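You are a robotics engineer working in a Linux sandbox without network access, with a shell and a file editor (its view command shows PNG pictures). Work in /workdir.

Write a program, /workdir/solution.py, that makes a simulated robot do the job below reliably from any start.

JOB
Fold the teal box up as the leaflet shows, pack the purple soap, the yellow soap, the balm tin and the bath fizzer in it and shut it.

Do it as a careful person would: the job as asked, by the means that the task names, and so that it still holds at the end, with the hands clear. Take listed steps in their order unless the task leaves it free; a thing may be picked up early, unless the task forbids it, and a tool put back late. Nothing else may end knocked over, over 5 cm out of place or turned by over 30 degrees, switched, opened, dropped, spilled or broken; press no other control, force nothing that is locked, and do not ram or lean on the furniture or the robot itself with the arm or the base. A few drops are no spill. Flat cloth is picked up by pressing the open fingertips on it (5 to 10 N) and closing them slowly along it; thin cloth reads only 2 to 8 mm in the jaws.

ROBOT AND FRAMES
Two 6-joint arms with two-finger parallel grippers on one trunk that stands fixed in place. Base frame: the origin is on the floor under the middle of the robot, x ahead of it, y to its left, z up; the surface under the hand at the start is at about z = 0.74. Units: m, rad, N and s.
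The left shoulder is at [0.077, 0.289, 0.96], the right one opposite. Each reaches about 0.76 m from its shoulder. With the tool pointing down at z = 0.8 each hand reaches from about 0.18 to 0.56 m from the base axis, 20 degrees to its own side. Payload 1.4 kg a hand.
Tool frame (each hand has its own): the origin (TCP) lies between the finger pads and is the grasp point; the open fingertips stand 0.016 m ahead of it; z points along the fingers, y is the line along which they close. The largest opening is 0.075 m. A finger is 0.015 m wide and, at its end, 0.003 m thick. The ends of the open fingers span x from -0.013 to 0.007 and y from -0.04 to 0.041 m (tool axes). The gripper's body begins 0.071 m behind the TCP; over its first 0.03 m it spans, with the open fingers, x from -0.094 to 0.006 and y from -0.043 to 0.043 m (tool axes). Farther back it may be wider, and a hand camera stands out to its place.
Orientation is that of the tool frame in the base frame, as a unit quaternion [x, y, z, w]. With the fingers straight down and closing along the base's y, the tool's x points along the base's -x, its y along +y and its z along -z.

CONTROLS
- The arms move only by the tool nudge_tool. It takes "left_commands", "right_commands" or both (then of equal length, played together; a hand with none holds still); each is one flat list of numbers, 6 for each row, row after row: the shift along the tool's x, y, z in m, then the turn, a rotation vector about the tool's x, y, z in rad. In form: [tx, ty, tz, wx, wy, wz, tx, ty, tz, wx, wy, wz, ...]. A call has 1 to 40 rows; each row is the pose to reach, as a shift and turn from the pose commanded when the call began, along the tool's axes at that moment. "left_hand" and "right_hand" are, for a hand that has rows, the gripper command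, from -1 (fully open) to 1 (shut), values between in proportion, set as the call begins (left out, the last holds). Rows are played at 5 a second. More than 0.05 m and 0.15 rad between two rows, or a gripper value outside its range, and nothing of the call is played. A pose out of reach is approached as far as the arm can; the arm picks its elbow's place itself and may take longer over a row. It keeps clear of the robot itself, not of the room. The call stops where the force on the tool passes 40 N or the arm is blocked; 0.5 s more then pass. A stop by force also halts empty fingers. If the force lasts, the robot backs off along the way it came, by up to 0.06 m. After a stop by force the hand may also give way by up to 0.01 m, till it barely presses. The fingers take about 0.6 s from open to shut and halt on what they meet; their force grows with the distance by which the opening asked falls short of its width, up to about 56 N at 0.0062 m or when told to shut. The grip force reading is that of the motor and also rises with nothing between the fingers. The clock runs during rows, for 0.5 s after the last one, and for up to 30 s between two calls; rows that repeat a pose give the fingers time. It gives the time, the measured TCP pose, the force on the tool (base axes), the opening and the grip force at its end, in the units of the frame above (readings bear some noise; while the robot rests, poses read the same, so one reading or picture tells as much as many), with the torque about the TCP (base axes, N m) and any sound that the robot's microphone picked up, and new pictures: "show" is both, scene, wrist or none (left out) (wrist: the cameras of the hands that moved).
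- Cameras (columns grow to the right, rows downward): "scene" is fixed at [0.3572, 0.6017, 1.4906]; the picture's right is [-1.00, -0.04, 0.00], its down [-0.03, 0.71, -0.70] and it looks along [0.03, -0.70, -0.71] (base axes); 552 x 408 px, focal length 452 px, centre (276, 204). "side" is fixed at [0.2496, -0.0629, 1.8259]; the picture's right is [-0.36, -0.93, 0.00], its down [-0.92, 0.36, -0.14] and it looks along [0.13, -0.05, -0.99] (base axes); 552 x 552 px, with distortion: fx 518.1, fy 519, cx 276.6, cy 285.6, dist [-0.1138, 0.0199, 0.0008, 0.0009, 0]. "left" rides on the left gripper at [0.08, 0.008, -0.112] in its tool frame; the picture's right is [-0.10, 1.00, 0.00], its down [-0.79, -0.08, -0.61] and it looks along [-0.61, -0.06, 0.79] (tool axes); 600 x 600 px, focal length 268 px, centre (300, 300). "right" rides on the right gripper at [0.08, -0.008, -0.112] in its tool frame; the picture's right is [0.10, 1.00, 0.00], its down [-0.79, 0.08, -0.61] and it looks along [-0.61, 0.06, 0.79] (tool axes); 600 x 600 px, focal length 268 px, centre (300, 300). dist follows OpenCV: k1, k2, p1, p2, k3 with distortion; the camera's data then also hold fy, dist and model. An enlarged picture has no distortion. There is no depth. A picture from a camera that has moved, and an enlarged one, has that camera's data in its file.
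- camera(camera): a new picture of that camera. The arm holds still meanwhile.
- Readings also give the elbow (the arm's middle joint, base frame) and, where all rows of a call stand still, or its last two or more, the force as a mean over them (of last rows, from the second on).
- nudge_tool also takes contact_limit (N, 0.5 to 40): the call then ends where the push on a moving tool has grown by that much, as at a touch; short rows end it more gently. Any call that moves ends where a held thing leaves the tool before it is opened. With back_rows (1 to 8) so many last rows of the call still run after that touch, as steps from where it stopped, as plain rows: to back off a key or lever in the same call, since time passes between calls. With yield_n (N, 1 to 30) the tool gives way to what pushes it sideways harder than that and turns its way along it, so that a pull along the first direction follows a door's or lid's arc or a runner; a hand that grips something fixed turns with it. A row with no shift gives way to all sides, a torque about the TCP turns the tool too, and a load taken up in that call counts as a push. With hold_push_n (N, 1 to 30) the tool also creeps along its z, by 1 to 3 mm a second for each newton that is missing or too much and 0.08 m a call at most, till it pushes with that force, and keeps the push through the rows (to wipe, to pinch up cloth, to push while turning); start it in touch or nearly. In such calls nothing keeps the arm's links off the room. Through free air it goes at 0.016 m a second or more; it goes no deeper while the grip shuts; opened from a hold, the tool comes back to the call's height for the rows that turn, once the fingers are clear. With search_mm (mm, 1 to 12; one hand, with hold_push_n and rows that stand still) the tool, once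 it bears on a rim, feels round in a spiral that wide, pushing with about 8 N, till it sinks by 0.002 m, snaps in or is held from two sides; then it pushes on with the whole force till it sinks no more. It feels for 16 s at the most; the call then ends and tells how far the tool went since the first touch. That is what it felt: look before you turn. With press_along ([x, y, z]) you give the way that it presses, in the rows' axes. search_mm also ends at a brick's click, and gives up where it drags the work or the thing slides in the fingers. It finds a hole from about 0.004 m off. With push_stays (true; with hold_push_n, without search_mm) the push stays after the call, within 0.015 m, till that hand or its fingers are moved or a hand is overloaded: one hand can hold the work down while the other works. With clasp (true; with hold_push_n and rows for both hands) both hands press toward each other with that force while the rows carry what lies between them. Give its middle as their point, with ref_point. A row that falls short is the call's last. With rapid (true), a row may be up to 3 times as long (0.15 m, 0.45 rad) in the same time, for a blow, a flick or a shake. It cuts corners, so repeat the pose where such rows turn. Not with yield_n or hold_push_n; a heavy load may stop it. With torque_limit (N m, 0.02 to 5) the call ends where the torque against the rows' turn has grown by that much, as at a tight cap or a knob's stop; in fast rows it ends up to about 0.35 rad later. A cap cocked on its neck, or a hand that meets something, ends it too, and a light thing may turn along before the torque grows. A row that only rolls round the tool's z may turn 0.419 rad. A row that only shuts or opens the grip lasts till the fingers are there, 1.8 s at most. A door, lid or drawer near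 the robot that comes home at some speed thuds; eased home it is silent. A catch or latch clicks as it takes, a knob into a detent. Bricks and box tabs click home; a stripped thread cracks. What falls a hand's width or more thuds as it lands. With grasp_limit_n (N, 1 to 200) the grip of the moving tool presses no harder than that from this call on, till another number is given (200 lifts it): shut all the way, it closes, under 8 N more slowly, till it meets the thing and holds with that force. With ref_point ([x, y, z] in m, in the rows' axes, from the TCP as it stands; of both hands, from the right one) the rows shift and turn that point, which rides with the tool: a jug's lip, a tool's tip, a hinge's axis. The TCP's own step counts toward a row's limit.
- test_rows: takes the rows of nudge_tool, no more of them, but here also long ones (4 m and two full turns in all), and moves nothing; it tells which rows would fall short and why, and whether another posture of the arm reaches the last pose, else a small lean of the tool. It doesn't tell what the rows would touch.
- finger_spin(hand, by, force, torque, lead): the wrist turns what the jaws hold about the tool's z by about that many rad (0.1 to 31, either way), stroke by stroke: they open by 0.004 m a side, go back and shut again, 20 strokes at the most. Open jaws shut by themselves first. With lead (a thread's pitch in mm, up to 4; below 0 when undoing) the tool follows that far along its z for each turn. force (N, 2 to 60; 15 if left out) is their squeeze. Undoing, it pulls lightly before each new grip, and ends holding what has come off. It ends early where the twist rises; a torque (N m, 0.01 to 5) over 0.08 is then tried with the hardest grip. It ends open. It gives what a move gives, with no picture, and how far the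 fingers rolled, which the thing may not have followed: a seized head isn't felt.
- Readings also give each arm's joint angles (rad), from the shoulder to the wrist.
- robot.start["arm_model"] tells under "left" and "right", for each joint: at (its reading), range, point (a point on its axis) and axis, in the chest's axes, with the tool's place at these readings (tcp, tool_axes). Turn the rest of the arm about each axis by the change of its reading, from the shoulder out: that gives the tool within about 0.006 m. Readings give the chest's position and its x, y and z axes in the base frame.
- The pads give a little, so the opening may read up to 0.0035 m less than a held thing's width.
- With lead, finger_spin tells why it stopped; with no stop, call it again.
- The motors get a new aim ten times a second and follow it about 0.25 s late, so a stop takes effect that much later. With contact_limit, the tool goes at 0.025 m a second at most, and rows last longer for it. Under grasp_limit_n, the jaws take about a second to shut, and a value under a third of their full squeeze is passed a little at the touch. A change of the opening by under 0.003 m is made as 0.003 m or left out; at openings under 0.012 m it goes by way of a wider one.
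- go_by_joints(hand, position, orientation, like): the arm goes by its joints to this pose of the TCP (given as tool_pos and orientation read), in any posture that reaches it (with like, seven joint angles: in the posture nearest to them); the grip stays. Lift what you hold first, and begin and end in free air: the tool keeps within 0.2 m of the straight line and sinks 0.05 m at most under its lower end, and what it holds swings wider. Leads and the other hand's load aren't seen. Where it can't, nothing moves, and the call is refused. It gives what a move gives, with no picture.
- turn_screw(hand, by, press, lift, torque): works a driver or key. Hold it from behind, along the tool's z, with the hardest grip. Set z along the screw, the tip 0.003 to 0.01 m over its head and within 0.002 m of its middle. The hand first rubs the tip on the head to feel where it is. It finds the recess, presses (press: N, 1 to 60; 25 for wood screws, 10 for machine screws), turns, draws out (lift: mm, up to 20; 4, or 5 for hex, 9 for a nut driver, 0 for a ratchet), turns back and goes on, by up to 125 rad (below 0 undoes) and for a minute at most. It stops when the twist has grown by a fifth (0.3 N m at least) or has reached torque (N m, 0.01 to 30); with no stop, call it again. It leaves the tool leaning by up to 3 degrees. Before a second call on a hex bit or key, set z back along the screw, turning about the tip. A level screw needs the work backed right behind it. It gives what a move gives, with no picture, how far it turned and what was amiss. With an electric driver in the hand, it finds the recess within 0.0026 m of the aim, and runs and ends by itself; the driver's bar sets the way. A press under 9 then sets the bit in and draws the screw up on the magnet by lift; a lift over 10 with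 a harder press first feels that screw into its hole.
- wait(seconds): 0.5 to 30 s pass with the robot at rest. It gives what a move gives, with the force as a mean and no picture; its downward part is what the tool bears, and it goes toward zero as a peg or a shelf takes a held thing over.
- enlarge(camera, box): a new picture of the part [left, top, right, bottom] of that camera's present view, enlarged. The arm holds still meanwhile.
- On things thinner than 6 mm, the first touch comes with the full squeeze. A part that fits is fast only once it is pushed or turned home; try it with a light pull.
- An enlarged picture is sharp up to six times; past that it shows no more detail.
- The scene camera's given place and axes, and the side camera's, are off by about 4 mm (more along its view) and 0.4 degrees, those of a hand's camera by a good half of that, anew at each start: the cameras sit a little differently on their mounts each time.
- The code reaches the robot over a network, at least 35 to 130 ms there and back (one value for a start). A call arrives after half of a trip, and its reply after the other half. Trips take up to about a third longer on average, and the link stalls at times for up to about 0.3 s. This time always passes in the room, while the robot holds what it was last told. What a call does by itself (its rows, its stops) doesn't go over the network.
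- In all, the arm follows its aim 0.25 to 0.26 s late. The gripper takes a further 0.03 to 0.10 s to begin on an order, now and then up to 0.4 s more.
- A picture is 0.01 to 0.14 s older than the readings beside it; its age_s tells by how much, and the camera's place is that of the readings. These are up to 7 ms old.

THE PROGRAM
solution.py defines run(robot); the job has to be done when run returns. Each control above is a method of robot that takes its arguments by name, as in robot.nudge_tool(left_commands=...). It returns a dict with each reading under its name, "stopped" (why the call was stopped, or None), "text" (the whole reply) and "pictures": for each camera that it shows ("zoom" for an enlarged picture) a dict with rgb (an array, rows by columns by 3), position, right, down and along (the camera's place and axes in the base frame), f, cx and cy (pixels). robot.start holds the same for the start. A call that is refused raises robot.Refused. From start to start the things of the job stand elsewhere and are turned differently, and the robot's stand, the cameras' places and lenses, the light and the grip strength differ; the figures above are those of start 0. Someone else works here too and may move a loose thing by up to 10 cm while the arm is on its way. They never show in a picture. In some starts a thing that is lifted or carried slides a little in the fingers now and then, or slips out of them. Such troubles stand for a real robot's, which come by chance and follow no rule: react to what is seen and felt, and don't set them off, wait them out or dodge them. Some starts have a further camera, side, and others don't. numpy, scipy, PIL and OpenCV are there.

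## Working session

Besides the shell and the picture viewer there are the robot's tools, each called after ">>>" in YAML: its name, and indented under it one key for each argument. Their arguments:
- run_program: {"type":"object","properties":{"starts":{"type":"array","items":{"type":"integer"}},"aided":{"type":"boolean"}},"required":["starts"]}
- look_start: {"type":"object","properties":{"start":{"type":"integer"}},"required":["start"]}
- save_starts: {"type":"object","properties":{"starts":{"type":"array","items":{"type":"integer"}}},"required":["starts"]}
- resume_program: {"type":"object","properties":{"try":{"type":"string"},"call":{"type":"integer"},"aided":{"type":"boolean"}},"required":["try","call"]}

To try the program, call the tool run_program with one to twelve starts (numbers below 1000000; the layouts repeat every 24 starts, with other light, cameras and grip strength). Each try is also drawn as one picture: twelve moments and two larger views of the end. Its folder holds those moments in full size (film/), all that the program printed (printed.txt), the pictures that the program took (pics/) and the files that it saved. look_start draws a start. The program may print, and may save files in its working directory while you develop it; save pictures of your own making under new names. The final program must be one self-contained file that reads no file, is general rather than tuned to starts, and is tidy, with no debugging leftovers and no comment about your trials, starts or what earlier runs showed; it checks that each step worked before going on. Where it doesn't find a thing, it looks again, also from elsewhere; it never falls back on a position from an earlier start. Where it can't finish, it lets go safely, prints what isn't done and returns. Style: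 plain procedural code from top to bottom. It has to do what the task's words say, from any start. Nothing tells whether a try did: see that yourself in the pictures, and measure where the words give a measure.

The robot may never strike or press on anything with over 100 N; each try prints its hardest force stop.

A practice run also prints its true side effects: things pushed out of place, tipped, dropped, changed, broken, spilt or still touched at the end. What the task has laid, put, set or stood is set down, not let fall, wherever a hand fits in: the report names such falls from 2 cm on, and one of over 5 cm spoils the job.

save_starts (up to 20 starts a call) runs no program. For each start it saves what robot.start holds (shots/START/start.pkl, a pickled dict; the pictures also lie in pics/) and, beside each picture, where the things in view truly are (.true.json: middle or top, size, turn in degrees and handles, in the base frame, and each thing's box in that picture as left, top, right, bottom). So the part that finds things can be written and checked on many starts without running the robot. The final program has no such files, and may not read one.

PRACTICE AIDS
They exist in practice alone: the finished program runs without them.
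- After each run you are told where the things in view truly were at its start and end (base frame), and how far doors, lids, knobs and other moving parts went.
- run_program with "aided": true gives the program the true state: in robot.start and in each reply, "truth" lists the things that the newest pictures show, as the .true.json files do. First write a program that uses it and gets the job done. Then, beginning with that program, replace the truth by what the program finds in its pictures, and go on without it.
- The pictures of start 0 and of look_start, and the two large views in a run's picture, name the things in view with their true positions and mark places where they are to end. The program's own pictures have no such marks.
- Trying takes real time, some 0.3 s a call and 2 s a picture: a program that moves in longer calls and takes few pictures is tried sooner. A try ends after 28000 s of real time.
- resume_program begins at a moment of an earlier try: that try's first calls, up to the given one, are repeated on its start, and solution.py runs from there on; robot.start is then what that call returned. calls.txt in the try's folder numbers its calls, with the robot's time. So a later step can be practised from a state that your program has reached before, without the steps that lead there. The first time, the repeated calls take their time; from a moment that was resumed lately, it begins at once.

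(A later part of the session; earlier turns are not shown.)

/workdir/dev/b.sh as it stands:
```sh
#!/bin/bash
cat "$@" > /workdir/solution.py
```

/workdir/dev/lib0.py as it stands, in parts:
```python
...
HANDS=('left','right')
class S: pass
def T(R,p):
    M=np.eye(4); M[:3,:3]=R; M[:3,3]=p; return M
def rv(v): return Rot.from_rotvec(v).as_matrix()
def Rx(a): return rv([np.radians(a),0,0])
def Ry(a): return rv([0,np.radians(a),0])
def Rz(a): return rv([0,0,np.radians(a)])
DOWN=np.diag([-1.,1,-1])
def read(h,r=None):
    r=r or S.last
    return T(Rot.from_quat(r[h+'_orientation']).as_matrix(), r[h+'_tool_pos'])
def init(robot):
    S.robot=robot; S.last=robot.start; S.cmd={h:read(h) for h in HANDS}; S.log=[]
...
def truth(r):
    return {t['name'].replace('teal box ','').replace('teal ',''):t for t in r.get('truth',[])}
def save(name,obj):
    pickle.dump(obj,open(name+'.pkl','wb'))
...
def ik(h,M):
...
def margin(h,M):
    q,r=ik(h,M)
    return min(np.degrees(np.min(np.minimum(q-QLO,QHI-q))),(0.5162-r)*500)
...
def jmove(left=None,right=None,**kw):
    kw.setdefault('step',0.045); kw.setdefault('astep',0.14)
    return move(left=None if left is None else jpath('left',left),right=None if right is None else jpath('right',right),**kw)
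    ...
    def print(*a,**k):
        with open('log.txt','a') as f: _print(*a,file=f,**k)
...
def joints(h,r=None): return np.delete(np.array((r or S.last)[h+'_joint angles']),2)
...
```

```bash
cd /workdir; cat dev/e7.py; cat dev/e9.py; cat dev/sheet.py
```

```text
def run(robot):
    init(robot)
    RR=Rx(20)@DOWN; H=tip(RR,[0.383,0.0,0.742])
    move(left=tip(Rx(-20)@DOWN,[0.383,0.20,0.80]),right=tip(RR,[0.383,0.0,0.78]),left_hand=-1,right_hand=1)
    move(right=[H,push('right',H,[0,0,-22])],step=0.01); rep('hold',['right'])
    R=Rx(-58)@DOWN; off=TIP+[0,0.039,0]
    def go(y,z,F,tag,step=0.005):
        r=move(left=push('left',tip(R,[0.383,y,z],off),F,off),right=push('right',H,[0,-0.6*F[1],-22]),step=step,show='wrist'); t=truth(r)
        print(tag,'des %.3f %.3f'%(y,z),'tip',tipof(read('left'),off),force('left',off).round(1),t['left side']['now'] if 'left side' in t else None,t['box']['centre'],t['box']['tilt'])
        return t['left side']['now']
    move(left=tip(R,[0.383,0.20,0.77],off))
    go(0.2,0.738,[0,0,-2],'down',0.01)
    go(0.181,0.738,[0,-5,-2],'edge',0.006)
    go(0.181,0.738,[0,-15,-2],'edge',0.006)
    a=0
    for Tn in (4,6,7.5,8.5,9.5,10.5,11.5,12.5):
        c,s=np.cos(np.radians(a)),np.sin(np.radians(a)); N=16
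        a=go(0.135+0.043*c,0.740+0.043*s,[0,-N*c-Tn*s,-N*s+Tn*c],'lift T%.1f'%Tn)
        if a>35 or (Tn>4 and a<2): break
    a=go(0.20,0.765,[0,0,0],'rel',0.02)
    if a>5:
      for y,z in ((0.165,0.765),(0.155,0.772),(0.14,0.775),(0.125,0.775),(0.11,0.775)):
        go(0.2,0.738,[0,0,-1],'down',0.02)
        go(0.17,0.739,[0,-3,0],'in',0.01)
        go(y,z,[0,-5,2],'fold'); 
        go(0.20,0.75,[0,0,0],'rel',0.02)
        robot.wait(seconds=5); r=robot.camera(camera='left'); angs(r,'5s')
    save('log',S.log)
def run(robot):
    init(robot)
    S.cmd=pickle.load(open('/workdir/runs/014_start8/log.pkl','rb'))[-1][0]
    R=Rx(-58)@DOWN; off=TIP+[0,0.039,0]
    def P(a,r,F):
        c,s=np.cos(np.radians(a)),np.sin(np.radians(a))
        return push('left',tip(R,[0.383,0.139+r*c+0.002*s,0.739+r*s-0.002*c],off),[0,-F*s,F*c],off)
    def go(path,tag,step=0.01):
        r=move(left=path,step=step,show='wrist'); t=truth(r)
        return '%s %s F%s'%(tag,t['left side']['now'],force('left',off).round(1))
    for A,F,hold in ((90,4,10),(90,4,30),(90,4,90),(145,8,0),(145,8,5),(145,8,10),(145,8,30),(145,8,60),(145,8,90)):
        move(left=P(0,0.045,0),step=0.02)
        s=go([P(a,0.028,F*min(1,a/90)) for a in np.linspace(30,A,8)],'fold %d'%A)
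        while hold>0: note(robot.wait(seconds=min(30,hold))); hold-=30
        s+=' held %s t%.0f '%(truth(robot.camera(camera='left'))['left side']['now'],S.last['t'])
        print(s,go([P(a,0.030,0) for a in np.linspace(A,30,6)],'rel',0.02))
    save('log',S.log)
import sys,cv2,numpy as np
# sheet.py out cols size gain files...
out,cols,size,gain=sys.argv[1],int(sys.argv[2]),int(sys.argv[3]),float(sys.argv[4]); fs=sys.argv[5:]
ims=[]
for f in fs:
    im=cv2.imread(f); h,w=im.shape[:2]; im=cv2.resize(im,(size,int(size*h/w)),interpolation=cv2.INTER_AREA)
    im=(255*(im/255.)**(1/gain)).astype(np.uint8)
    cv2.putText(im,f.split('/')[-1][:-4],(4,14),0,0.5,(0,255,255),1); ims.append(im)
H=max(i.shape[0] for i in ims); rows=(len(ims)+cols-1)//cols
W=np.zeros((rows*H,cols*size,3),np.uint8)
for i,im in enumerate(ims): W[i//cols*H:i//cols*H+im.shape[0],i%cols*size:(i%cols+1)*size]=im
cv2.imwrite(out,W)
```

View /workdir/start0/pics/000_scene.png

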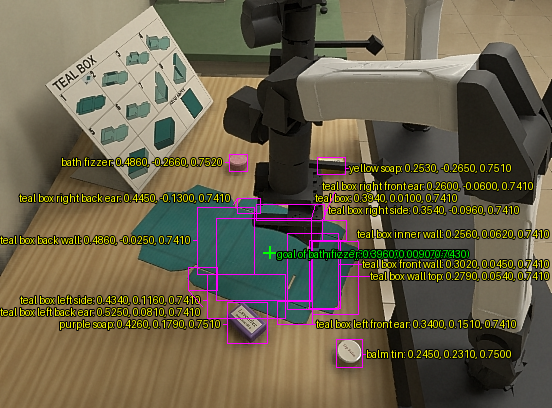

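```bash
cd /workdir/dev; cat > e10.py <<'EOF'
MIR=np.diag([1.,-1,1])
def mirror(M): return T(MIR@M[:3,:3]@MIR,MIR@M[:3,3])
def cal_poses():
    P=[]
    for x,y,z,tx,ty,rz in [(0.31,0.12,0.95,0,0,0),(0.28,0.12,0.86,0,0,0),(0.40,0.12,0.86,0,0,0),(0.50,0.13,0.84,0,-15,0),(0.38,0.15,0.85,0,0,-45),(0.38,0.16,0.85,0,0,-90),
        (0.48,0.16,0.85,0,0,-90),(0.27,0.16,0.85,0,0,-90),(0.36,0.15,0.82,-30,0,0),(0.36,0.15,0.82,-55,0,0),(0.42,0.15,0.85,-45,0,-90),(0.42,0.12,0.92,0,-35,0),(0.34,0.14,0.86,20,0,0),(0.34,0.14,0.86,0,20,0),(0.33,0.14,0.86,0,0,30),(0.31,0.12,0.95,0,0,0)]:
        P.append(T(Ry(ty)@Rx(tx)@Rz(rz)@DOWN,[x,y,z]))
    return P
def run(robot):
    init(robot); D=[robot.start]; t0=time.time()
    for M in cal_poses():
        r=jmove(left=M,right=mirror(M),show='wrist'); r['cmd']=dict(S.cmd); D.append(r)
    save('data',D); print(t0,time.time(),r['t'])
EOF
python3 - <<'EOF'
exec(open('lib0.py').read()); exec(open('e10.py').read())
for M in cal_poses(): print(round(margin('left',M),1),round(margin('right',mirror(M)),1),np.degrees(ik('left',M)[0]).round())
EOF
./b.sh lib0.py e10.py; python3 -c "
import json;print(json.load(open('/workdir/shots/8/pics/000_side.true.json')))" | cut -c1-1500
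```

```text
17.1 17.1 [31. 16. 93. 71. 90. 31.]
38.4 38.4 [ 34.  16. 114.  50.  90.  34.]
27.6 27.6 [25. 38. 82. 60. 90. 25.]
32.8 32.8 [21. 46. 72. 48. 95. 20.]
33.4 33.4 [ 27.  32.  93.  55.  90. -18.]
36.4 36.4 [ 30.  27. 101.  52.  90. -60.]
23.5 23.5 [ 24.  47.  69.  64.  90. -66.]
42.8 42.8 [ 41.   9. 125.  45.  90. -49.]
56.1 56.1 [ 11.  28. 114.  32.  61.  13.]
33.1 33.1 [  2.  35. 117.  25.  35.   4.]
42.0 42.0 [ 10.  26. 108.  36.  46. -76.]
59.8 59.8 [ 31.  11. 110.  28. 107.  26.]
21.1 21.1 [ 34.  34.  90.  67. 107.  35.]
12.9 12.9 [23. 42. 81. 75. 82. 22.]
37.1 37.1 [ 24.  20. 109.  51.  90.  54.]
17.1 17.1 [31. 16. 93. 71. 90. 31.]
{'time_s': 0.0, 'things': [{'name': 'teal box', 'centre': [0.383, 0.05, 0.741], 'size': [0.183, 0.153, 0.003], 'yaw': -90.0, 'tilt': 0, 'foot_top_z': [0.74, 0.743], 'box': [146, 292, 278, 409]}, {'name': 'purple soap', 'centre': [0.28, 0.381, 0.751], 'size': [0.066, 0.042, 0.022], 'yaw': 131.0, 'tilt': 0, 'foot_top_z': [0.74, 0.762], 'box': [36, 450, 54, 472]}, {'name': 'teal box inside', 'top': [0.385, 0.05, 0.743], 'size': [0.156, 0.116], 'yaw': -90.0}, {'name': 'yellow soap', 'centre': [0.314, -0.124, 0.751], 'size': [0.066, 0.042, 0.022], 'yaw': 79.0, 'tilt': 0, 'foot_top_z': [0.74, 0.762], 'box': [302, 334, 345, 366]}, {'name': 'balm tin', 'centre': [0.337, 0.262, 0.75], 'size': [0.043, 0.043, 0.02], 'yaw': 87.0, 'tilt': 0, 'foot_top_z': [0.74, 0.76], 'box': [82, 400, 108, 429]}, {'name': 'bath fizzer', 'centre': [0.252, -0.205, 0.752], 'size': [0.046, 0.046, 0.024], 'yaw': 98.0, 'tilt': 0, 'foot_top_z': [0.74, 0.764], 'box': [368, 353, 398, 383]}, {'name': 'teal box right front ear', 'centre': [0.283, -0.063, 0.741], 'handles': [[0.262, -0.059, 0.741]], 'moves': 'turns', 'axis': [0.0, 1.0, 0.0], 'pivot': [0.31, -0.064, 0.741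], 'now': -0.0, 'shut_open': [90.0, 0.0], 'box': [279, 362, 308, 401]}, {'name': 'teal box right side', 'centre': [0.383, -0.063, 0.741], 'moves': 'turns', 'axis': [-1.0, 0.0, 0.0], 'pivot': [0.383, -0.042, 0.741], 'now': 0.0, 'shut_open': [90.0, 0.0], 'box': [249, 286, 302, 371]}, {'name': 'teal box left front ear', 'centre': [0.283, 0.163, 0.741], 
```

>>> run_program:
  starts: [0,3,5,8]
  aided: true

```text
start 0: the program ran to its end; ended at 41 s after 16 calls; force stops 0; side effects: none; picture: runs/017_start0/film.png
truly, at the start (base frame, m): teal box middle [0.394, 0.01, 0.741], turned -111.0 degrees; purple soap middle [0.426, 0.179, 0.751], turned 137.0 degrees; teal box inside top [0.396, 0.009, 0.743], turned -111.0 degrees; yellow soap middle [0.253, -0.265, 0.751], turned -175.0 degrees; balm tin middle [0.245, 0.231, 0.75], turned 130.0 degrees; bath fizzer middle [0.486, -0.266, 0.752], turned 159.0 degrees; teal box left front ear middle [0.34, 0.151, 0.741], turned to -0.0 degrees (shut 90.0, open 0.0); teal box wall top middle [0.279, 0.054, 0.741], turned to -0.0 degrees (shut 90.0, open 0.0); teal box front wall middle [0.302, 0.045, 0.741], turned to -0.0 degrees (shut 90.0, open 0.0); teal box inner wall middle [0.256, 0.062, 0.741], turned to 0.0 degrees (shut 90.0, open 0.0); teal box left side middle [0.434, 0.116, 0.741], turned to 0.0 degrees (shut 90.0, open 0.0); teal box right side middle [0.354, -0.096, 0.741], turned to 0.0 degrees (shut 90.0, open 0.0); teal box right front ear middle [0.26, -0.06, 0.741], turned to -0.0 degrees (shut 90.0, open 0.0); teal box right back ear middle [0.445, -0.13, 0.741], turned to 0.0 degrees (shut 90.0, open 0.0); teal box left back ear middle [0.525, 0.081, 0.741], turned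 to 0.0 degrees (shut 90.0, open 0.0); teal box back wall middle [0.486, -0.025, 0.741], turned to -0.0 degrees (shut 90.0, open 0.0)
truly, at the end (base frame, m): teal box middle [0.394, 0.01, 0.741], turned -111.0 degrees; purple soap middle [0.426, 0.179, 0.751], turned 137.0 degrees; teal box inside top [0.396, 0.009, 0.743], turned -111.0 degrees; yellow soap middle [0.253, -0.265, 0.751], turned -175.0 degrees; balm tin middle [0.245, 0.231, 0.75], turned 130.0 degrees; bath fizzer middle [0.486, -0.266, 0.752], turned 159.0 degrees; teal box left front ear middle [0.34, 0.151, 0.741], turned to -0.0 degrees (shut 90.0, open 0.0); teal box right side middle [0.354, -0.096, 0.741], turned to 0.0 degrees (shut 90.0, open 0.0); teal box wall top middle [0.279, 0.054, 0.741], turned to -0.0 degrees (shut 90.0, open 0.0); teal box front wall middle [0.302, 0.045, 0.741], turned to -0.0 degrees (shut 90.0, open 0.0); teal box inner wall middle [0.256, 0.062, 0.741], turned to 0.0 degrees (shut 90.0, open 0.0); teal box right front ear middle [0.26, -0.06, 0.741], turned to -0.0 degrees (shut 90.0, open 0.0); teal box left side middle [0.434, 0.116, 0.741], turned to 0.0 degrees (shut 90.0, open 0.0); teal box right back ear middle [0.445, -0.13, 0.741], turned to 0.0 degrees (shut 90.0, open 0.0); teal box back wall middle [0.486, -0.025, 0.741], turned to -0.0 degrees (shut 90.0, open 0.0); teal box left back ear middle [0.525, 0.081, 0.741], turned to 0.0 degrees (shut 90.0, open 0.0)
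truly, parts that move: teal box left front ear turns from 90 (shut) to 0 (open) degrees: -0 at the start, -0 to -0 on the way, -0 at the end; teal box wall top turns from 90 (shut) to 0 (open) degrees: -0 at the start, -0 to -0 on the way, -0 at the end; teal box front wall turns from 90 (shut) to 0 (open) degrees: -0 at the start, -0 to -0 on the way, -0 at the end; teal box inner wall turns from 90 (shut) to 0 (open) degrees: 0 at the start, 0 to 0 on the way, 0 at the end; teal box left side turns from 90 (shut) to 0 (open) degrees: 0 at the start, 0 to 0 on the way, 0 at the end; teal box right side turns from 90 (shut) to 0 (open) degrees: 0 at the start, 0 to 0 on the way, 0 at the end; teal box right front ear turns from 90 (shut) to 0 (open) degrees: -0 at the start, -0 to -0 on the way, -0 at the end; teal box right back ear turns from 90 (shut) to 0 (open) degrees: 0 at the start, 0 to 0 on the way, 0 at the end

start 3: the program ran to its end; ended at 41 s after 16 calls; force stops 0; side effects: none; picture: runs/017_start3/film.png
truly, at the start (base frame, m): teal box middle [0.385, 0.051, 0.741], turned -48.0 degrees; purple soap middle [0.44, 0.322, 0.751], turned -97.0 degrees; teal box inside top [0.386, 0.052, 0.743], turned -48.0 degrees; yellow soap middle [0.382, -0.248, 0.751], turned 100.0 degrees; balm tin middle [0.271, 0.351, 0.75], turned -93.0 degrees; bath fizzer middle [0.502, -0.255, 0.752], turned -157.0 degrees; teal box wall top middle [0.293, -0.032, 0.741], turned to -0.0 degrees (shut 90.0, open 0.0); teal box inner wall middle [0.275, -0.048, 0.741], turned to 0.0 degrees (shut 90.0, open 0.0); teal box front wall middle [0.312, -0.015, 0.741], turned to -0.0 degrees (shut 90.0, open 0.0); teal box right front ear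 middle [0.386, -0.1, 0.741], turned to -0.0 degrees (shut 90.0, open 0.0); teal box left back ear middle [0.381, 0.2, 0.741], turned to 0.0 degrees (shut 90.0, open 0.0); teal box left side middle [0.309, 0.135, 0.741], turned to 0.0 degrees (shut 90.0, open 0.0); teal box right side middle [0.461, -0.033, 0.741], turned to 0.0 degrees (shut 90.0, open 0.0); teal box left lid wing middle [0.459, 0.258, 0.741], turned to 0.0 degrees (shut 90.0, open 0.0); teal box left front ear middle [0.234, 0.067, 0.741], turned to -0.0 degrees (shut 90.0, open 0.0); teal box back wall middle [0.458, 0.117, 0.741], turned to -0.0 degrees (shut 90.0, open 0.0)
truly, at the end (base frame, m): teal box middle [0.385, 0.051, 0.741], turned -48.0 degrees; purple soap middle [0.44, 0.322, 0.751], turned -97.0 degrees; teal box inside top [0.386, 0.052, 0.743], turned -48.0 degrees; yellow soap middle [0.382, -0.248, 0.751], turned 100.0 degrees; balm tin middle [0.271, 0.351, 0.75], turned -93.0 degrees; bath fizzer middle [0.502, -0.255, 0.752], turned -157.0 degrees; teal box left side middle [0.309, 0.135, 0.741], turned to 0.0 degrees (shut 90.0, open 0.0); teal box right front ear middle [0.386, -0.1, 0.741], turned to -0.0 degrees (shut 90.0, open 0.0); teal box inner wall middle [0.275, -0.048, 0.741], turned to 0.0 degrees (shut 90.0, open 0.0); teal box wall top middle [0.293, -0.032, 0.741], turned to -0.0 degrees (shut 90.0, open 0.0); teal box left front ear middle [0.234, 0.067, 0.741], turned to -0.0 degrees (shut 90.0, open 0.0); teal box left back ear middle [0.381, 0.2, 0.741], turned to 0.0 degrees (shut 90.0, open 0.0); teal box front wall middle [0.312, -0.015, 0.741], turned to -0.0 degrees (shut 90.0, open 0.0); teal box back wall middle [0.458, 0.117, 0.741], turned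 to -0.0 degrees (shut 90.0, open 0.0); teal box right side middle [0.461, -0.033, 0.741], turned to 0.0 degrees (shut 90.0, open 0.0); teal box left lid wing middle [0.459, 0.258, 0.741], turned to 0.0 degrees (shut 90.0, open 0.0)
truly, parts that move: teal box wall top turns from 90 (shut) to 0 (open) degrees: -0 at the start, -0 to -0 on the way, -0 at the end; teal box inner wall turns from 90 (shut) to 0 (open) degrees: 0 at the start, 0 to 0 on the way, 0 at the end; teal box front wall turns from 90 (shut) to 0 (open) degrees: -0 at the start, -0 to -0 on the way, -0 at the end; teal box right front ear turns from 90 (shut) to 0 (open) degrees: -0 at the start, -0 to -0 on the way, -0 at the end; teal box left back ear turns from 90 (shut) to 0 (open) degrees: 0 at the start, 0 to 0 on the way, 0 at the end; teal box left side turns from 90 (shut) to 0 (open) degrees: 0 at the start, 0 to 0 on the way, 0 at the end; teal box right side turns from 90 (shut) to 0 (open) degrees: 0 at the start, 0 to 0 on the way, 0 at the end; teal box left lid wing turns from 90 (shut) to 0 (open) degrees: 0 at the start, 0 to 0 on the way, 0 at the end

start 5: the program ran to its end; ended at 41 s after 16 calls; force stops 0; side effects: none; picture: runs/017_start5/film.png
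truly, at the start (base frame, m): teal box middle [0.311, 0.036, 0.741], turned -113.0 degrees; purple soap middle [0.261, 0.307, 0.751], turned -16.0 degrees; teal box inside top [0.313, 0.036, 0.743], turned -113.0 degrees; yellow soap middle [0.245, -0.38, 0.751], turned 60.0 degrees; balm tin middle [0.509, 0.145, 0.75], turned 39.0 degrees; bath fizzer middle [0.232, -0.254, 0.752], turned 128.0 degrees; teal box right lid wing middle [0.449, -0.135, 0.741], turned to 0.0 degrees (shut 90.0, open 0.0); teal box right back ear middle [0.357, -0.106, 0.741], turned to 0.0 degrees (shut 90.0, open 0.0); teal box front wall middle [0.221, 0.075, 0.741], turned to -0.0 degrees (shut 90.0, open 0.0); teal box wall top middle [0.198, 0.085, 0.741], turned to -0.0 degrees (shut 90.0, open 0.0); teal box right side middle [0.267, -0.068, 0.741], turned to 0.0 degrees (shut 90.0, open 0.0); teal box inner wall middle [0.176, 0.095, 0.741], turned to 0.0 degrees (shut 90.0, open 0.0); teal box left front ear middle [0.264, 0.18, 0.741], turned to -0.0 degrees (shut 90.0, open 0.0); teal box left side middle [0.356, 0.14, 0.741], turned to 0.0 degrees (shut 90.0, open 0.0); teal box lid middle [0.487, -0.039, 0.741], turned to 0.0 degrees (shut 90.0, open 0.0); teal box back wall middle [0.402, -0.002, 0.741], turned to -0.0 degrees (shut 90.0, open 0.0)
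truly, at the end (base frame, m): teal box middle [0.311, 0.036, 0.741], turned -113.0 degrees; purple soap middle [0.261, 0.307, 0.751], turned -16.0 degrees; teal box inside top [0.313, 0.036, 0.743], turned -113.0 degrees; yellow soap middle [0.245, -0.38, 0.751], turned 60.0 degrees; balm tin middle [0.509, 0.145, 0.75], turned 39.0 degrees; bath fizzer middle [0.232, -0.254, 0.752], turned 128.0 degrees; teal box left side middle [0.356, 0.14, 0.741], turned to 0.0 degrees (shut 90.0, open 0.0); teal box right back ear middle [0.357, -0.106, 0.741], turned to 0.0 degrees (shut 90.0, open 0.0); teal box left front ear middle [0.264, 0.18, 0.741], turned to -0.0 degrees (shut 90.0, open 0.0); teal box right side middle [0.267, -0.068, 0.741], turned to 0.0 degrees (shut 90.0, open 0.0); teal box front wall middle [0.221, 0.075, 0.741], turned to -0.0 degrees (shut 90.0, open 0.0); teal box wall top middle [0.198, 0.085, 0.741], turned to -0.0 degrees (shut 90.0, open 0.0); teal box left back ear middle [0.446, 0.102, 0.741], turned to 0.0 degrees (shut 90.0, open 0.0); teal box inner wall middle [0.176, 0.095, 0.741], turned to 0.0 degrees (shut 90.0, open 0.0); teal box right lid wing middle [0.449, -0.135, 0.741], turned to 0.0 degrees (shut 90.0, open 0.0); teal box back wall middle [0.402, -0.002, 0.741], turned to -0.0 degrees (shut 90.0, open 0.0)
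truly, parts that move: teal box right lid wing turns from 90 (shut) to 0 (open) degrees: 0 at the start, 0 to 0 on the way, 0 at the end; teal box right back ear turns from 90 (shut) to 0 (open) degrees: 0 at the start, 0 to 0 on the way, 0 at the end; teal box front wall turns from 90 (shut) to 0 (open) degrees: -0 at the start, -0 to -0 on the way, -0 at the end; teal box wall top turns from 90 (shut) to 0 (open) degrees: -0 at the start, -0 to -0 on the way, -0 at the end; teal box right side turns from 90 (shut) to 0 (open) degrees: 0 at the start, 0 to 0 on the way, 0 at the end; teal box inner wall turns from 90 (shut) to 0 (open) degrees: 0 at the start, 0 to 0 on the way, 0 at the end; teal box left front ear turns from 90 (shut) to 0 (open) degrees: -0 at the start, -0 to -0 on the way, -0 at the end; teal box left side turns from 90 (shut) to 0 (open) degrees: 0 at the start, 0 to 0 on the way, 0 at the end

start 8: the program ran to its end; ended at 42 s after 16 calls; force stops 0; side effects: none; picture: runs/017_start8/film.png
truly, at the start (base frame, m): teal box middle [0.383, 0.05, 0.741], turned -90.0 degrees; purple soap middle [0.28, 0.381, 0.751], turned 131.0 degrees; teal box inside top [0.385, 0.05, 0.743], turned -90.0 degrees; yellow soap middle [0.314, -0.124, 0.751], turned 79.0 degrees; balm tin middle [0.337, 0.262, 0.75], turned 87.0 degrees; bath fizzer middle [0.252, -0.205, 0.752], turned 98.0 degrees; teal box right front ear middle [0.283, -0.063, 0.741], turned to -0.0 degrees (shut 90.0, open 0.0); teal box right side middle [0.383, -0.063, 0.741], turned to 0.0 degrees (shut 90.0, open 0.0); teal box left front ear middle [0.283, 0.163, 0.741], turned to -0.0 degrees (shut 90.0, open 0.0); teal box left side middle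 [0.383, 0.163, 0.741], turned to 0.0 degrees (shut 90.0, open 0.0); teal box front wall middle [0.285, 0.05, 0.741], turned to -0.0 degrees (shut 90.0, open 0.0); teal box wall top middle [0.26, 0.05, 0.741], turned to -0.0 degrees (shut 90.0, open 0.0); teal box inner wall middle [0.236, 0.05, 0.741], turned to 0.0 degrees (shut 90.0, open 0.0); teal box right back ear middle [0.481, -0.063, 0.741], turned to 0.0 degrees (shut 90.0, open 0.0); teal box left back ear middle [0.481, 0.163, 0.741], turned to 0.0 degrees (shut 90.0, open 0.0); teal box back wall middle [0.482, 0.05, 0.741], turned to -0.0 degrees (shut 90.0, open 0.0)
truly, at the end (base frame, m): teal box middle [0.383, 0.05, 0.741], turned -90.0 degrees; purple soap middle [0.28, 0.381, 0.751], turned 131.0 degrees; teal box inside top [0.385, 0.05, 0.743], turned -90.0 degrees; yellow soap middle [0.314, -0.124, 0.751], turned 79.0 degrees; balm tin middle [0.337, 0.262, 0.75], turned 87.0 degrees; bath fizzer middle [0.252, -0.205, 0.752], turned 98.0 degrees; teal box left front ear middle [0.283, 0.163, 0.741], turned to -0.0 degrees (shut 90.0, open 0.0); teal box right front ear middle [0.283, -0.063, 0.741], turned to -0.0 degrees (shut 90.0, open 0.0); teal box left side middle [0.383, 0.163, 0.741], turned to 0.0 degrees (shut 90.0, open 0.0); teal box front wall middle [0.285, 0.05, 0.741], turned to -0.0 degrees (shut 90.0, open 0.0); teal box right side middle [0.383, -0.063, 0.741], turned to 0.0 degrees (shut 90.0, open 0.0); teal box wall top middle [0.26, 0.05, 0.741], turned to -0.0 degrees (shut 90.0, open 0.0); teal box inner wall middle [0.236, 0.05, 0.741], turned to 0.0 degrees (shut 90.0, open 0.0); teal box left back ear middle [0.481, 0.163, 0.741], turned to 0.0 degrees (shut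 90.0, open 0.0); teal box right back ear middle [0.481, -0.063, 0.741], turned to 0.0 degrees (shut 90.0, open 0.0); teal box back wall middle [0.482, 0.05, 0.741], turned to -0.0 degrees (shut 90.0, open 0.0)
truly, parts that move: teal box right front ear turns from 90 (shut) to 0 (open) degrees: -0 at the start, -0 to -0 on the way, -0 at the end; teal box right side turns from 90 (shut) to 0 (open) degrees: 0 at the start, 0 to 0 on the way, 0 at the end; teal box left front ear turns from 90 (shut) to 0 (open) degrees: -0 at the start, -0 to -0 on the way, -0 at the end; teal box left side turns from 90 (shut) to 0 (open) degrees: 0 at the start, 0 to 0 on the way, 0 at the end; teal box front wall turns from 90 (shut) to 0 (open) degrees: -0 at the start, -0 to -0 on the way, -0 at the end; teal box wall top turns from 90 (shut) to 0 (open) degrees: -0 at the start, -0 to -0 on the way, -0 at the end; teal box inner wall turns from 90 (shut) to 0 (open) degrees: 0 at the start, 0 to 0 on the way, 0 at the end; teal box right back ear turns from 90 (shut) to 0 (open) degrees: 0 at the start, 0 to 0 on the way, 0 at the end
```

```bash
cd /workdir; cat runs/017_start*/log.txt; python3 dev/sheet.py /tmp/s.png 4 300 1.0 $(ls runs/017_start3/pics/*left.png | head -17 | tail -16)
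```

```text
1798940850.61485 1798940886.1248155 40.5
1798940850.078072 1798940884.7179487 40.7
1798940850.8181517 1798940884.6974363 40.6
1798940850.501784 1798940885.0202503 41.5
```

View /tmp/s.png

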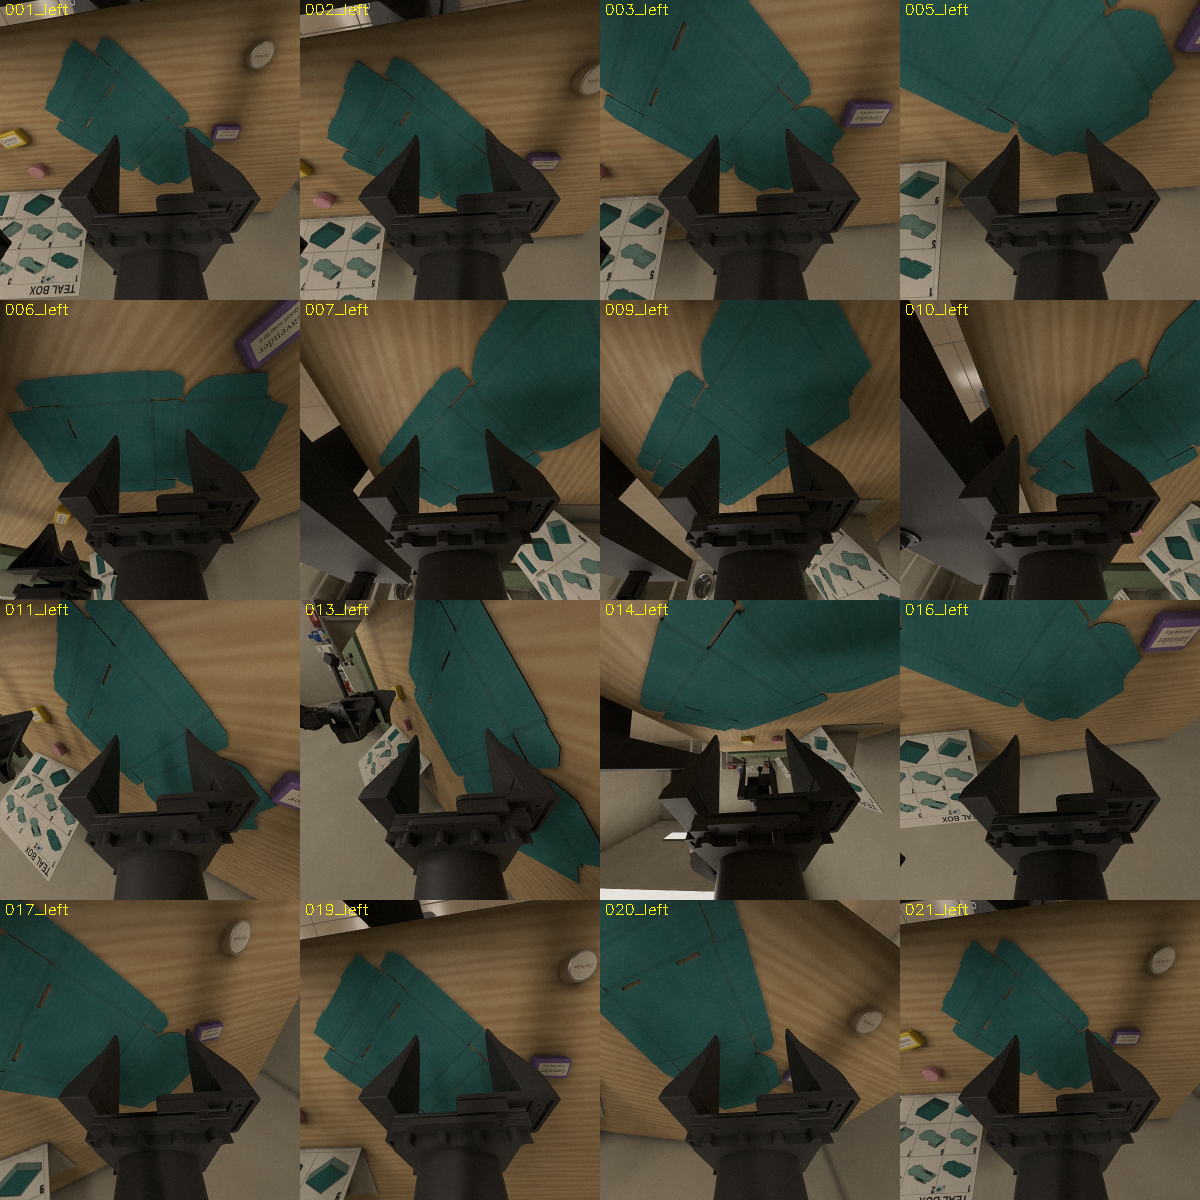

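```bash
cd /workdir/dev; cat > vis0.py <<'EOF'
import cv2
TABLE=0.74; HALF=0.00135
def both(p): return p+[(x,-y) for x,y in p[::-1]]
def flip(p): return [(x,-y) for x,y in p]
SIDE_WALL=[(-74.4,91.5),(74.4,91.5),(74.4,134.4),(-74.4,134.4)]
EAR=[(73.3,95),(124,95),(124,123),(105,132.8),(73.3,132.8)]
WING=[(126.5,88),(127.5,94),(132,101),(142.5,109),(164,122),(243.6,122),(257,88)]
PANELS={'base':(None,(0,0),(1,0),both([(-76.5,91.5),(76.5,91.5)])),
 'front':('base',(-76.5,0),(0,1),both([(-119.5,92.5),(-76.5,92.5)])),
 'top':('front',(-119.5,0),(0,1),both([(-126.5,92.5),(-119.5,92.5)])),
 'inner':('top',(-126.5,0),(0,1),both([(-167.5,33),(-170.3,33),(-170.3,67),(-167.5,67),(-167.5,85.5),(-126.5,88.5)])),
 'back':('base',(76.5,0),(0,-1),both([(76.5,91.5),(120.5,91.5)])),
 'lid':('back',(120.5,0),(0,-1),both([(120.5,88),(263.5,88)])),
 'tuck':('lid',(263.5,0),(0,-1),both([(263.5,82),(298.6,70.5)]))}
for name,s in (('left',1),('right',-1)):
    PANELS[name+' side']=('base',(0,91.5*s),(s,0),[(x,s*y) for x,y in SIDE_WALL])
    PANELS[name+' front ear']=(name+' side',(-73.3,0),(0,1),[(-x,s*y) for x,y in EAR])
    PANELS[name+' back ear']=(name+' side',(73.3,0),(0,-1),[(x,s*y) for x,y in EAR])
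    PANELS[name+' wing']=('lid',(0,88*s),(s,0),[(x,s*y) for x,y in WING])
def outline(name):
    p=np.array(PANELS[name][3])/1000
    area=np.sum(p[:,0]*np.roll(p[:,1],-1)-p[:,1]*np.roll(p[:,0],-1))
    return p if area>0 else p[::-1]
OUT={n:outline(n) for n in PANELS}
def samples(p,step=0.005):
    P=[];D=[]
    for a,b in zip(p,np.roll(p,-1,0)):
        L=np.linalg.norm(b-a); k=max(1,int(round(L/step)))
        for z in (HALF,-HALF):
            for i in range(k):
                P.append([*(a+(b-a)*(i+.5)/k),z]); D.append([*((b-a)/L),0])
    return np.array(P),np.array(D)
SAMP={n:samples(OUT[n]) for n in PANELS}
def panel_poses(pose,ang):
    M={'base':T(rv([0,0,pose[2]]),[pose[0],pose[1],TABLE+HALF])}
    for n,(par,pt,ax,_) in PANELS.items():
        if par:
            R=rv(np.array([*ax,0])*np.radians(ang.get(n,0))); p=np.array([*pt,0])/1000
            M[n]=M[par]@T(R,p-R@p)
    return M
def cam_of(p): return T(np.c_[p['right'],p['down'],p['along']],p['position'])
def project(C,p,X):
    d=(X-C[:3,3])@C[:3,:3]; z=np.maximum(d[...,2:],0.01)
    return d[...,:2]/z*p['f']+[p['cx'],p['cy']]
def clip_near(d,near=0.02):
    if d[:,2].min()>=near: return d
    out=[]
    for a,b in zip(d,np.roll(d,-1,0)):
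        if a[2]>=near: out.append(a)
        if (a[2]>=near)!=(b[2]>=near): out.append(a+(b-a)*(near-a[2])/(b[2]-a[2]))
    return np.array(out)
def silhouette(C,p,M,scale=1.0):
    H,W=p['rgb'].shape[:2]; m=np.zeros((int(H*scale),int(W*scale)),np.uint8)
    for n in M:
        o=OUT[n]; A=np.linalg.inv(C)@M[n]
        for z in (HALF,0,-HALF):
            d=clip_near(o@A[:3,:2].T+A[:3,2]*z+A[:3,3])
            if len(d)>2:
                uv=(d[:,:2]/d[:,2:]*p['f']+[p['cx'],p['cy']])*scale-0.5
                cv2.fillPoly(m,[np.round(uv*16).astype(np.int32)],1,shift=4)
    return m
def colours(p):
    if 'teal' not in p:
        f=cv2.GaussianBlur(p['rgb'].astype(np.float32),(0,0),0.7); s=f.sum(2)+12
        p['teal']=(f[...,1]-f[...,0])/s; p['warm']=(f[...,0]-f[...,2])/s; p['lum']=s; p['gr']=f[...,1]-f[...,0]
def sample(im,uv):
    return cv2.remap(im,(uv[...,0]-0.5).astype(np.float32),(uv[...,1]-0.5).astype(np.float32),cv2.INTER_LINEAR,borderMode=cv2.BORDER_REPLICATE)
def find_edges(C,p,M,reach):
    colours(p); H,W=p['rgb'].shape[:2]; m=silhouette(C,p,M); names=list(M)
    idx=np.concatenate([[i]*len(SAMP[n][0]) for i,n in enumerate(names)])
    L=np.concatenate([SAMP[n][0] for n in names])
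    X=np.concatenate([SAMP[n][0]@M[n][:3,:3].T+M[n][:3,3] for n in names])
    D=np.concatenate([SAMP[n][1]@M[n][:3,:3].T for n in names])
    O=np.concatenate([(SAMP[n][0]*[1,1,-1])@M[n][:3,:3].T+M[n][:3,3] for n in names])
    uv=project(C,p,X); t=project(C,p,X+1e-3*D)-uv; t/=np.linalg.norm(t,axis=1,keepdims=True)+1e-12
    n=np.c_[t[:,1],-t[:,0]]
    at=lambda q: m[np.clip(q[:,1].astype(int),0,H-1),np.clip(q[:,0].astype(int),0,W-1)]
    n[at(uv+2*n)>at(uv-2*n)]*=-1
    ok=((X-C[:3,3])@C[:3,2]>0.03)&(uv>4).all(1)&(uv<[W-4,H-4]).all(1)&(at(uv+2*n)==0)&(at(uv+5*n)==0)&(at(uv+8*n)==0)&(at(uv-2*n)==1)
    ok&=((project(C,p,O)-uv)*n).sum(1)<=0
    idx,L,uv,n=idx[ok],L[ok],uv[ok],n[ok]
    if len(idx)==0: return idx,L,uv,n
    s=np.arange(-reach-4,reach+5); q=uv[:,None]+s[None,:,None]*n[:,None]
    teal,warm,gr=(sample(p[k],q) for k in ('teal','warm','gr'))
    inside=((q>1)&(q<[W-1,H-1])).all(2)
    k=np.arange(4,len(s)-4)
    good=(np.maximum(teal[:,k-3],teal[:,k-4])>0.10)&(teal[:,k+3]<0)&(warm[:,k+3]>0.15)&(warm[:,k+4]>0.15)&inside[:,k-4]&inside[:,k+4]
    drop=gr[:,k-1]-gr[:,k+1]
    score=np.where(good,drop*np.exp(-0.5*(s[k]/(reach+1.))**2),0); j=score.argmax(1); r=np.arange(len(j)); kk=k[j]
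    a,b,c=gr[r,kk-2]-gr[r,kk],gr[r,kk-1]-gr[r,kk+1],gr[r,kk]-gr[r,kk+2]
    sub=np.clip(0.5*(a-c)/np.minimum(a-2*b+c,-1e-3),-1,1); ok=score[r,j]>3
    return idx[ok],L[ok],(uv+(s[kk]+sub)[:,None]*n)[ok],n[ok]
def nudge(C,e): return T(rv(e[3:])@C[:3,:3],C[:3,3]+e[:3])
def fit_cam(p,M,C0):
    e=np.zeros(6); names=list(M); prior=1/np.array([.02]*3+[.1]*3)
    for reach in (45,35,25,18,12,8,5,4,3,3):
        idx,L,uv,n=find_edges(nudge(C0,e),p,M,reach)
        A=np.array([M[k] for k in names])[idx]; X=np.einsum('nij,nj->ni',A[:,:3,:3],L)+A[:,:3,3]
        res=lambda e:((project(nudge(C0,e),p,X)-uv)*n).sum(1)
        for it in range(3):
            r=res(e); J=np.array([(res(e+d)-r)/1e-5 for d in np.eye(6)*1e-5]).T
            sc=max(0.6,reach/4); w=1/(1+(r/sc)**2)/sc**2
            Hs=J.T@(J*w[:,None])+np.diag(prior**2); e=e-np.linalg.solve(Hs,J.T@(w*r)+prior**2*e)
    return e,Hs,r,uv
EOF
cat > t1.py <<'EOF'
exec(open('lib0.py').read()); exec(open('vis0.py').read())
def true_pose(r):
    t=truth(r); 
    flat={'left front ear':(-100,113),'right front ear':(-100,-113),'left back ear':(98.5,113),'right back ear':(98.5,-113),'left side':(0,113),'right side':(0,-113),'front wall':(-98,0),'wall top':(-123,0),'inner wall':(-147,0),'back wall':(98.5,0),'lid':(192,0),'box':(0,0)}
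    A=np.array([flat[k] for k in t if k in flat])/1000; B=np.array([t[k]['centre'][:2] for k in t if k in flat])
    a,b=A-A.mean(0),B-B.mean(0); th=np.arctan2((a[:,0]*b[:,1]-a[:,1]*b[:,0]).sum(),(a*b).sum())
    return np.r_[B.mean(0)-rv([0,0,th])[:2,:2]@A.mean(0),th]
if __name__=='__main__':
  out={}
  for st in (0,3,5,8):
    D=pickle.load(open(f'/workdir/runs/017_start{st}/data.pkl','rb')); pose=true_pose(D[0]); M=panel_poses(pose,{}); print(st,pose)
    for h in HANDS:
        for i,r in enumerate(D):
            p=r['pictures'][h]; C0=cam_of(p); e,Hs,res,uv=fit_cam(p,M,C0)
            C=nudge(C0,e); tool=read(h,r); tt=C@np.linalg.inv(C0)@tool
            out[st,h,i]=dict(e=e,H=Hs,C0=C0,tool=tool,q=joints(h,r),cmd=r.get('cmd',{}).get(h),n=len(res),rms=np.median(abs(res)))
            if st in(3,): print(h[0],i,len(res),'%.2f'%np.median(abs(res)),'tcp',((tt[:3,3]-tool[:3,3])*1000).round(1),'rot',np.degrees(e[3:]).round(1),'sd',(np.sqrt(np.diag(np.linalg.inv(Hs)))[:3]*1000).round(1))
            if st==3 and h=='left' and i in(1,3,10,12):
                im=(255*(p['rgb'][...,::-1]/255)**0.7).astype(np.uint8).copy()
                for u in uv: im[int(u[1]),int(u[0])]=(0,255,255)
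                cs,_=cv2.findContours(silhouette(C0,p,M),cv2.RETR_LIST,cv2.CHAIN_APPROX_NONE); cv2.drawContours(im,cs,-1,(0,0,255),1)
                cv2.imwrite(f'/tmp/o{i}.png',im)
  pickle.dump(out,open('cal.pkl','wb'))
EOF
time python3 t1.py; python3 sheet.py /tmp/s.png 2 600 1 /tmp/o1.png /tmp/o10.png
```

```text
0 [ 0.3936  0.0101 -0.3622]
3 [0.3845 0.0507 0.7362]
l 0 243 0.08 tcp [-1.9  3.6  0.7] rot [ 1.1  1.4 -1.3] sd [0.8 0.7 0.5]
l 1 229 0.10 tcp [-0.9  5.9  0.1] rot [ 1.7  1.2 -1.3] sd [0.7 0.6 0.5]
l 2 139 0.11 tcp [0.7 6.8 0.8] rot [ 1.9  1.4 -1.4] sd [1.4 0.5 1.9]
l 3 165 0.13 tcp [-0.1  3.   0. ] rot [ 1.5  1.3 -1.5] sd [0.4 0.7 0.4]
l 4 142 0.12 tcp [-2.2  2.2 -1.7] rot [ 1.8  1.8 -1.4] sd [0.4 0.6 0.3]
l 5 224 0.13 tcp [ 1.   5.5 -0.1] rot [ 1.5  1.2 -1.2] sd [0.3 0.3 0.2]
l 6 140 0.17 tcp [ 0.7  7.4 -4.2] rot [ 0.3  0.6 -1.3] sd [0.4 0.6 0.7]
l 7 184 0.12 tcp [ 1.1  2.7 -0.6] rot [ 1.1  1.1 -1.6] sd [0.4 0.5 0.3]
l 8 132 0.23 tcp [ 4.2  9.8 -3.9] rot [ 0.5  0.9 -1.7] sd [0.8 1.1 1.1]
l 9 190 0.15 tcp [-1.7  2.3 -0.9] rot [ 1.1  0.9 -1.5] sd [0.3 0.3 0.2]
l 10 203 0.11 tcp [-0.7  0.7 -1.2] rot [ 0.7  0.5 -1. ] sd [0.3 0.2 0.2]
l 11 167 0.19 tcp [ 1.   3.9 -3.7] rot [ 0.7  0.7 -0.6] sd [0.4 0.2 0.5]
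l 12 160 0.11 tcp [-1.3  5.8 -4.9] rot [ 2.3  1.6 -1. ] sd [0.4 0.9 0.5]
l 13 128 0.12 tcp [ 2.4  7.8 -1.8] rot [ 0.9  1.  -1.2] sd [0.5 0.7 0.7]
l 14 114 0.12 tcp [1.  2.7 0.8] rot [ 0.8  1.1 -1.7] sd [1.5 1.1 0.8]
l 15 144 0.11 tcp [-1.   4.3 -0.6] rot [ 1.4  1.6 -1.3] sd [0.5 1.4 1.1]
l 16 224 0.09 tcp [ 0.5  4.7 -0.7] rot [ 1.5  1.1 -1.2] sd [0.8 0.6 0.6]
r 0 103 0.42 tcp [-1.6  2.6  1.9] rot [-0.2 -1.2  2.1] sd [1.6 1.4 0.7]
r 1 93 0.25 tcp [-4.2  0.4  0.8] rot [ 0.  -1.2  2.1] sd [1.5 1.4 0.8]
r 2 103 0.21 tcp [-2.3 -2.4  0.7] rot [ 0.2 -1.   1.9] sd [0.7 0.7 0.5]
r 3 38 0.10 tcp [1.3 5.  2.4] rot [-0.3 -0.9  2. ] sd [ 1.2  7.3 17. ]
r 4 57 0.09 tcp [-4.5  1.3  1.4] rot [-0.3 -0.9  1.8] sd [3.  2.3 6.1]
r 5 53 0.21 tcp [-2.  -3.1  2. ] rot [ 0.2 -1.3  1.4] sd [1.5 0.7 1.7]
r 6 12 0.32 tcp [ 5.2  0.7 -1. ] rot [ 0.7 -0.3  1.5] sd [ 3.9  2.1 14.1]
r 7 27 0.19 tcp [ 2.7  4.  -5.6] rot [0.2 0.6 2.4] sd [ 9.2  8.7 17.2]
r 8 88 0.19 tcp [ 0.2 -2.6  2.1] rot [ 0.2 -0.9  1.7] sd [0.6 0.5 0.9]
r 9 75 0.59 tcp [-3.9 -1.6 -0.8] rot [-0.1 -1.7  1.7] sd [1.  0.5 1.1]
r 10 65 0.69 tcp [-4.1 -0.6 -3.3] rot [-0.1 -2.   0.9] sd [0.9 0.4 1.2]
r 11 70 0.38 tcp [ 2.6 -4.7  0. ] rot [-0.3 -1.8  1.3] sd [1.5 0.5 1. ]
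r 12 62 0.04 tcp [-1.3  0.9 -3.1] rot [-0.8 -0.9  1.6] sd [1.9 0.9 4.3]
r 13 56 0.07 tcp [-1.9  0.2 -5.2] rot [ 0.7 -1.6  1.8] sd [1.5 1.1 4.4]
r 14 75 0.10 tcp [2.6 3.6 1. ] rot [ 0.6 -1.2  1.9] sd [0.8 0.7 0.6]
r 15 47 0.26 tcp [-4.3  1.3  1.2] rot [-0.3 -1.3  1.7] sd [5.4 5.4 6. ]
r 16 83 0.25 tcp [-2.5 -0.2  0.4] rot [ 0.3 -1.2  1.8] sd [1.5 1.4 0.9]
5 [ 0.3112  0.0365 -0.4055]
8 [0.383 0.05  0.   ]
real	0m10.465s
user	0m10.145s
sys	0m0.361s
```

View /tmp/s.png

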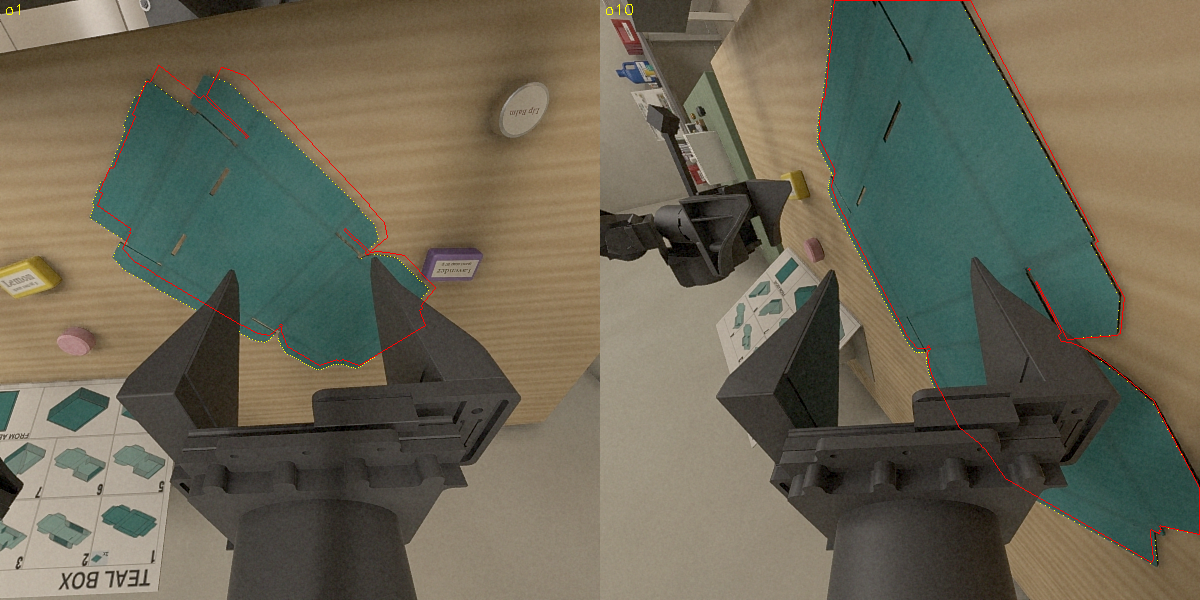

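```bash
cd /workdir/dev; cat > t2.py <<'EOF'
exec(open('lib0.py').read()); exec(open('vis0.py').read()); exec(open('t1.py').read().split("if __name__")[0])
import json
for st in range(12):
    r=pickle.load(open(f'/workdir/shots/{st}/start.pkl','rb'))
    r['truth']=json.load(open(f'/workdir/shots/{st}/pics/000_side.true.json'))['things']
    pose=true_pose(r); M=panel_poses(pose,{}); s=''
    for c in ('left','right','scene'):
        p=r['pictures'][c]; colours(p); m=silhouette(cam_of(p),p,M)
        t=(p['teal']>0.1)&(m>0); ring=(cv2.dilate(m,np.ones((61,61)))>0)&(cv2.dilate(m,np.ones((31,31)))==0)&(p['warm']>0.1)&(p['lum']>150)
        s+=' | %s teal %s wood %s'%(c[0],np.median(p['rgb'][t],0).astype(int) if t.any() else None,np.median(p['rgb'][ring],0).astype(int))
        if c!='scene': s+=' grip %s'%np.percentile(p['rgb'][395:440,170:300].reshape(-1,3),90,axis=0).astype(int)
    print(st,s)
EOF
python3 t2.py
```

```text
0  | l teal [ 53 101  93] wood [153 124  83] grip [165 133  89] | r teal [44 83 75] wood [131 102  67] grip [54 50 45] | s teal [47 92 86] wood [130 107  72]
1  | l teal [40 84 81] wood [121 104  74] grip [126 108  75] | r teal [42 83 78] wood [124 100  68] grip [42 40 37] | s teal [44 89 83] wood [131 110  75]
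2  | l teal [43 80 71] wood [144 110  71] grip [142 121  95] | r teal [46 83 74] wood [154 116  74] grip [54 48 43] | s teal [50 95 85] wood [149 117  74]
3  | l teal [37 72 66] wood [120  95  63] grip [120  96  64] | r teal [44 93 90] wood [130 114  80] grip [48 50 48] | s teal [40 75 68] wood [126 100  65]
4  | l teal [45 84 77] wood [142 112  75] grip [131 106  80] | r teal [34 66 60] wood [113  87  56] grip [37 34 31] | s teal [39 76 69] wood [118  92  63]
5  | l teal [28 55 47] wood [101  77  47] grip [96 73 44] | r teal [32 66 62] wood [110  89  61] grip [40 39 36] | s teal [37 77 69] wood [121 101  66]
6  | l teal [51 99 92] wood [154 128  88] grip [162 135  92] | r teal [39 76 67] wood [117  93  60] grip [47 44 39] | s teal [40 80 75] wood [121 100  66]
7  | l teal [37 75 75] wood [114  95  68] grip [119  99  71] | r teal [31 63 62] wood [99 79 57] grip [38 36 35] | s teal [39 81 82] wood [115  96  70]
8  | l teal [36 73 68] wood [112  91  61] grip [120  99  67] | r teal [40 79 73] wood [115  94  61] grip [43 41 38] | s teal [38 76 68] wood [121  99  66]
9  | l teal [43 82 74] wood [135 104  69] grip [133 103  67] | r teal [47 92 85] wood [148 120  84] grip [63 62 57] | s teal [47 89 81] wood [136 107  69]
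10  | l teal [45 92 88] wood [142 121  84] grip [136 116  80] | r teal [42 79 72] wood [136 106  69] grip [47 44 39] | s teal [43 80 69] wood [124  94  59]
11  | l teal [37 74 70] wood [121  98  67] grip [118  96  66] | r teal [33 68 66] wood [112  91  63] grip [95 77 54] | s teal [35 73 71] wood [124 105  78]
```

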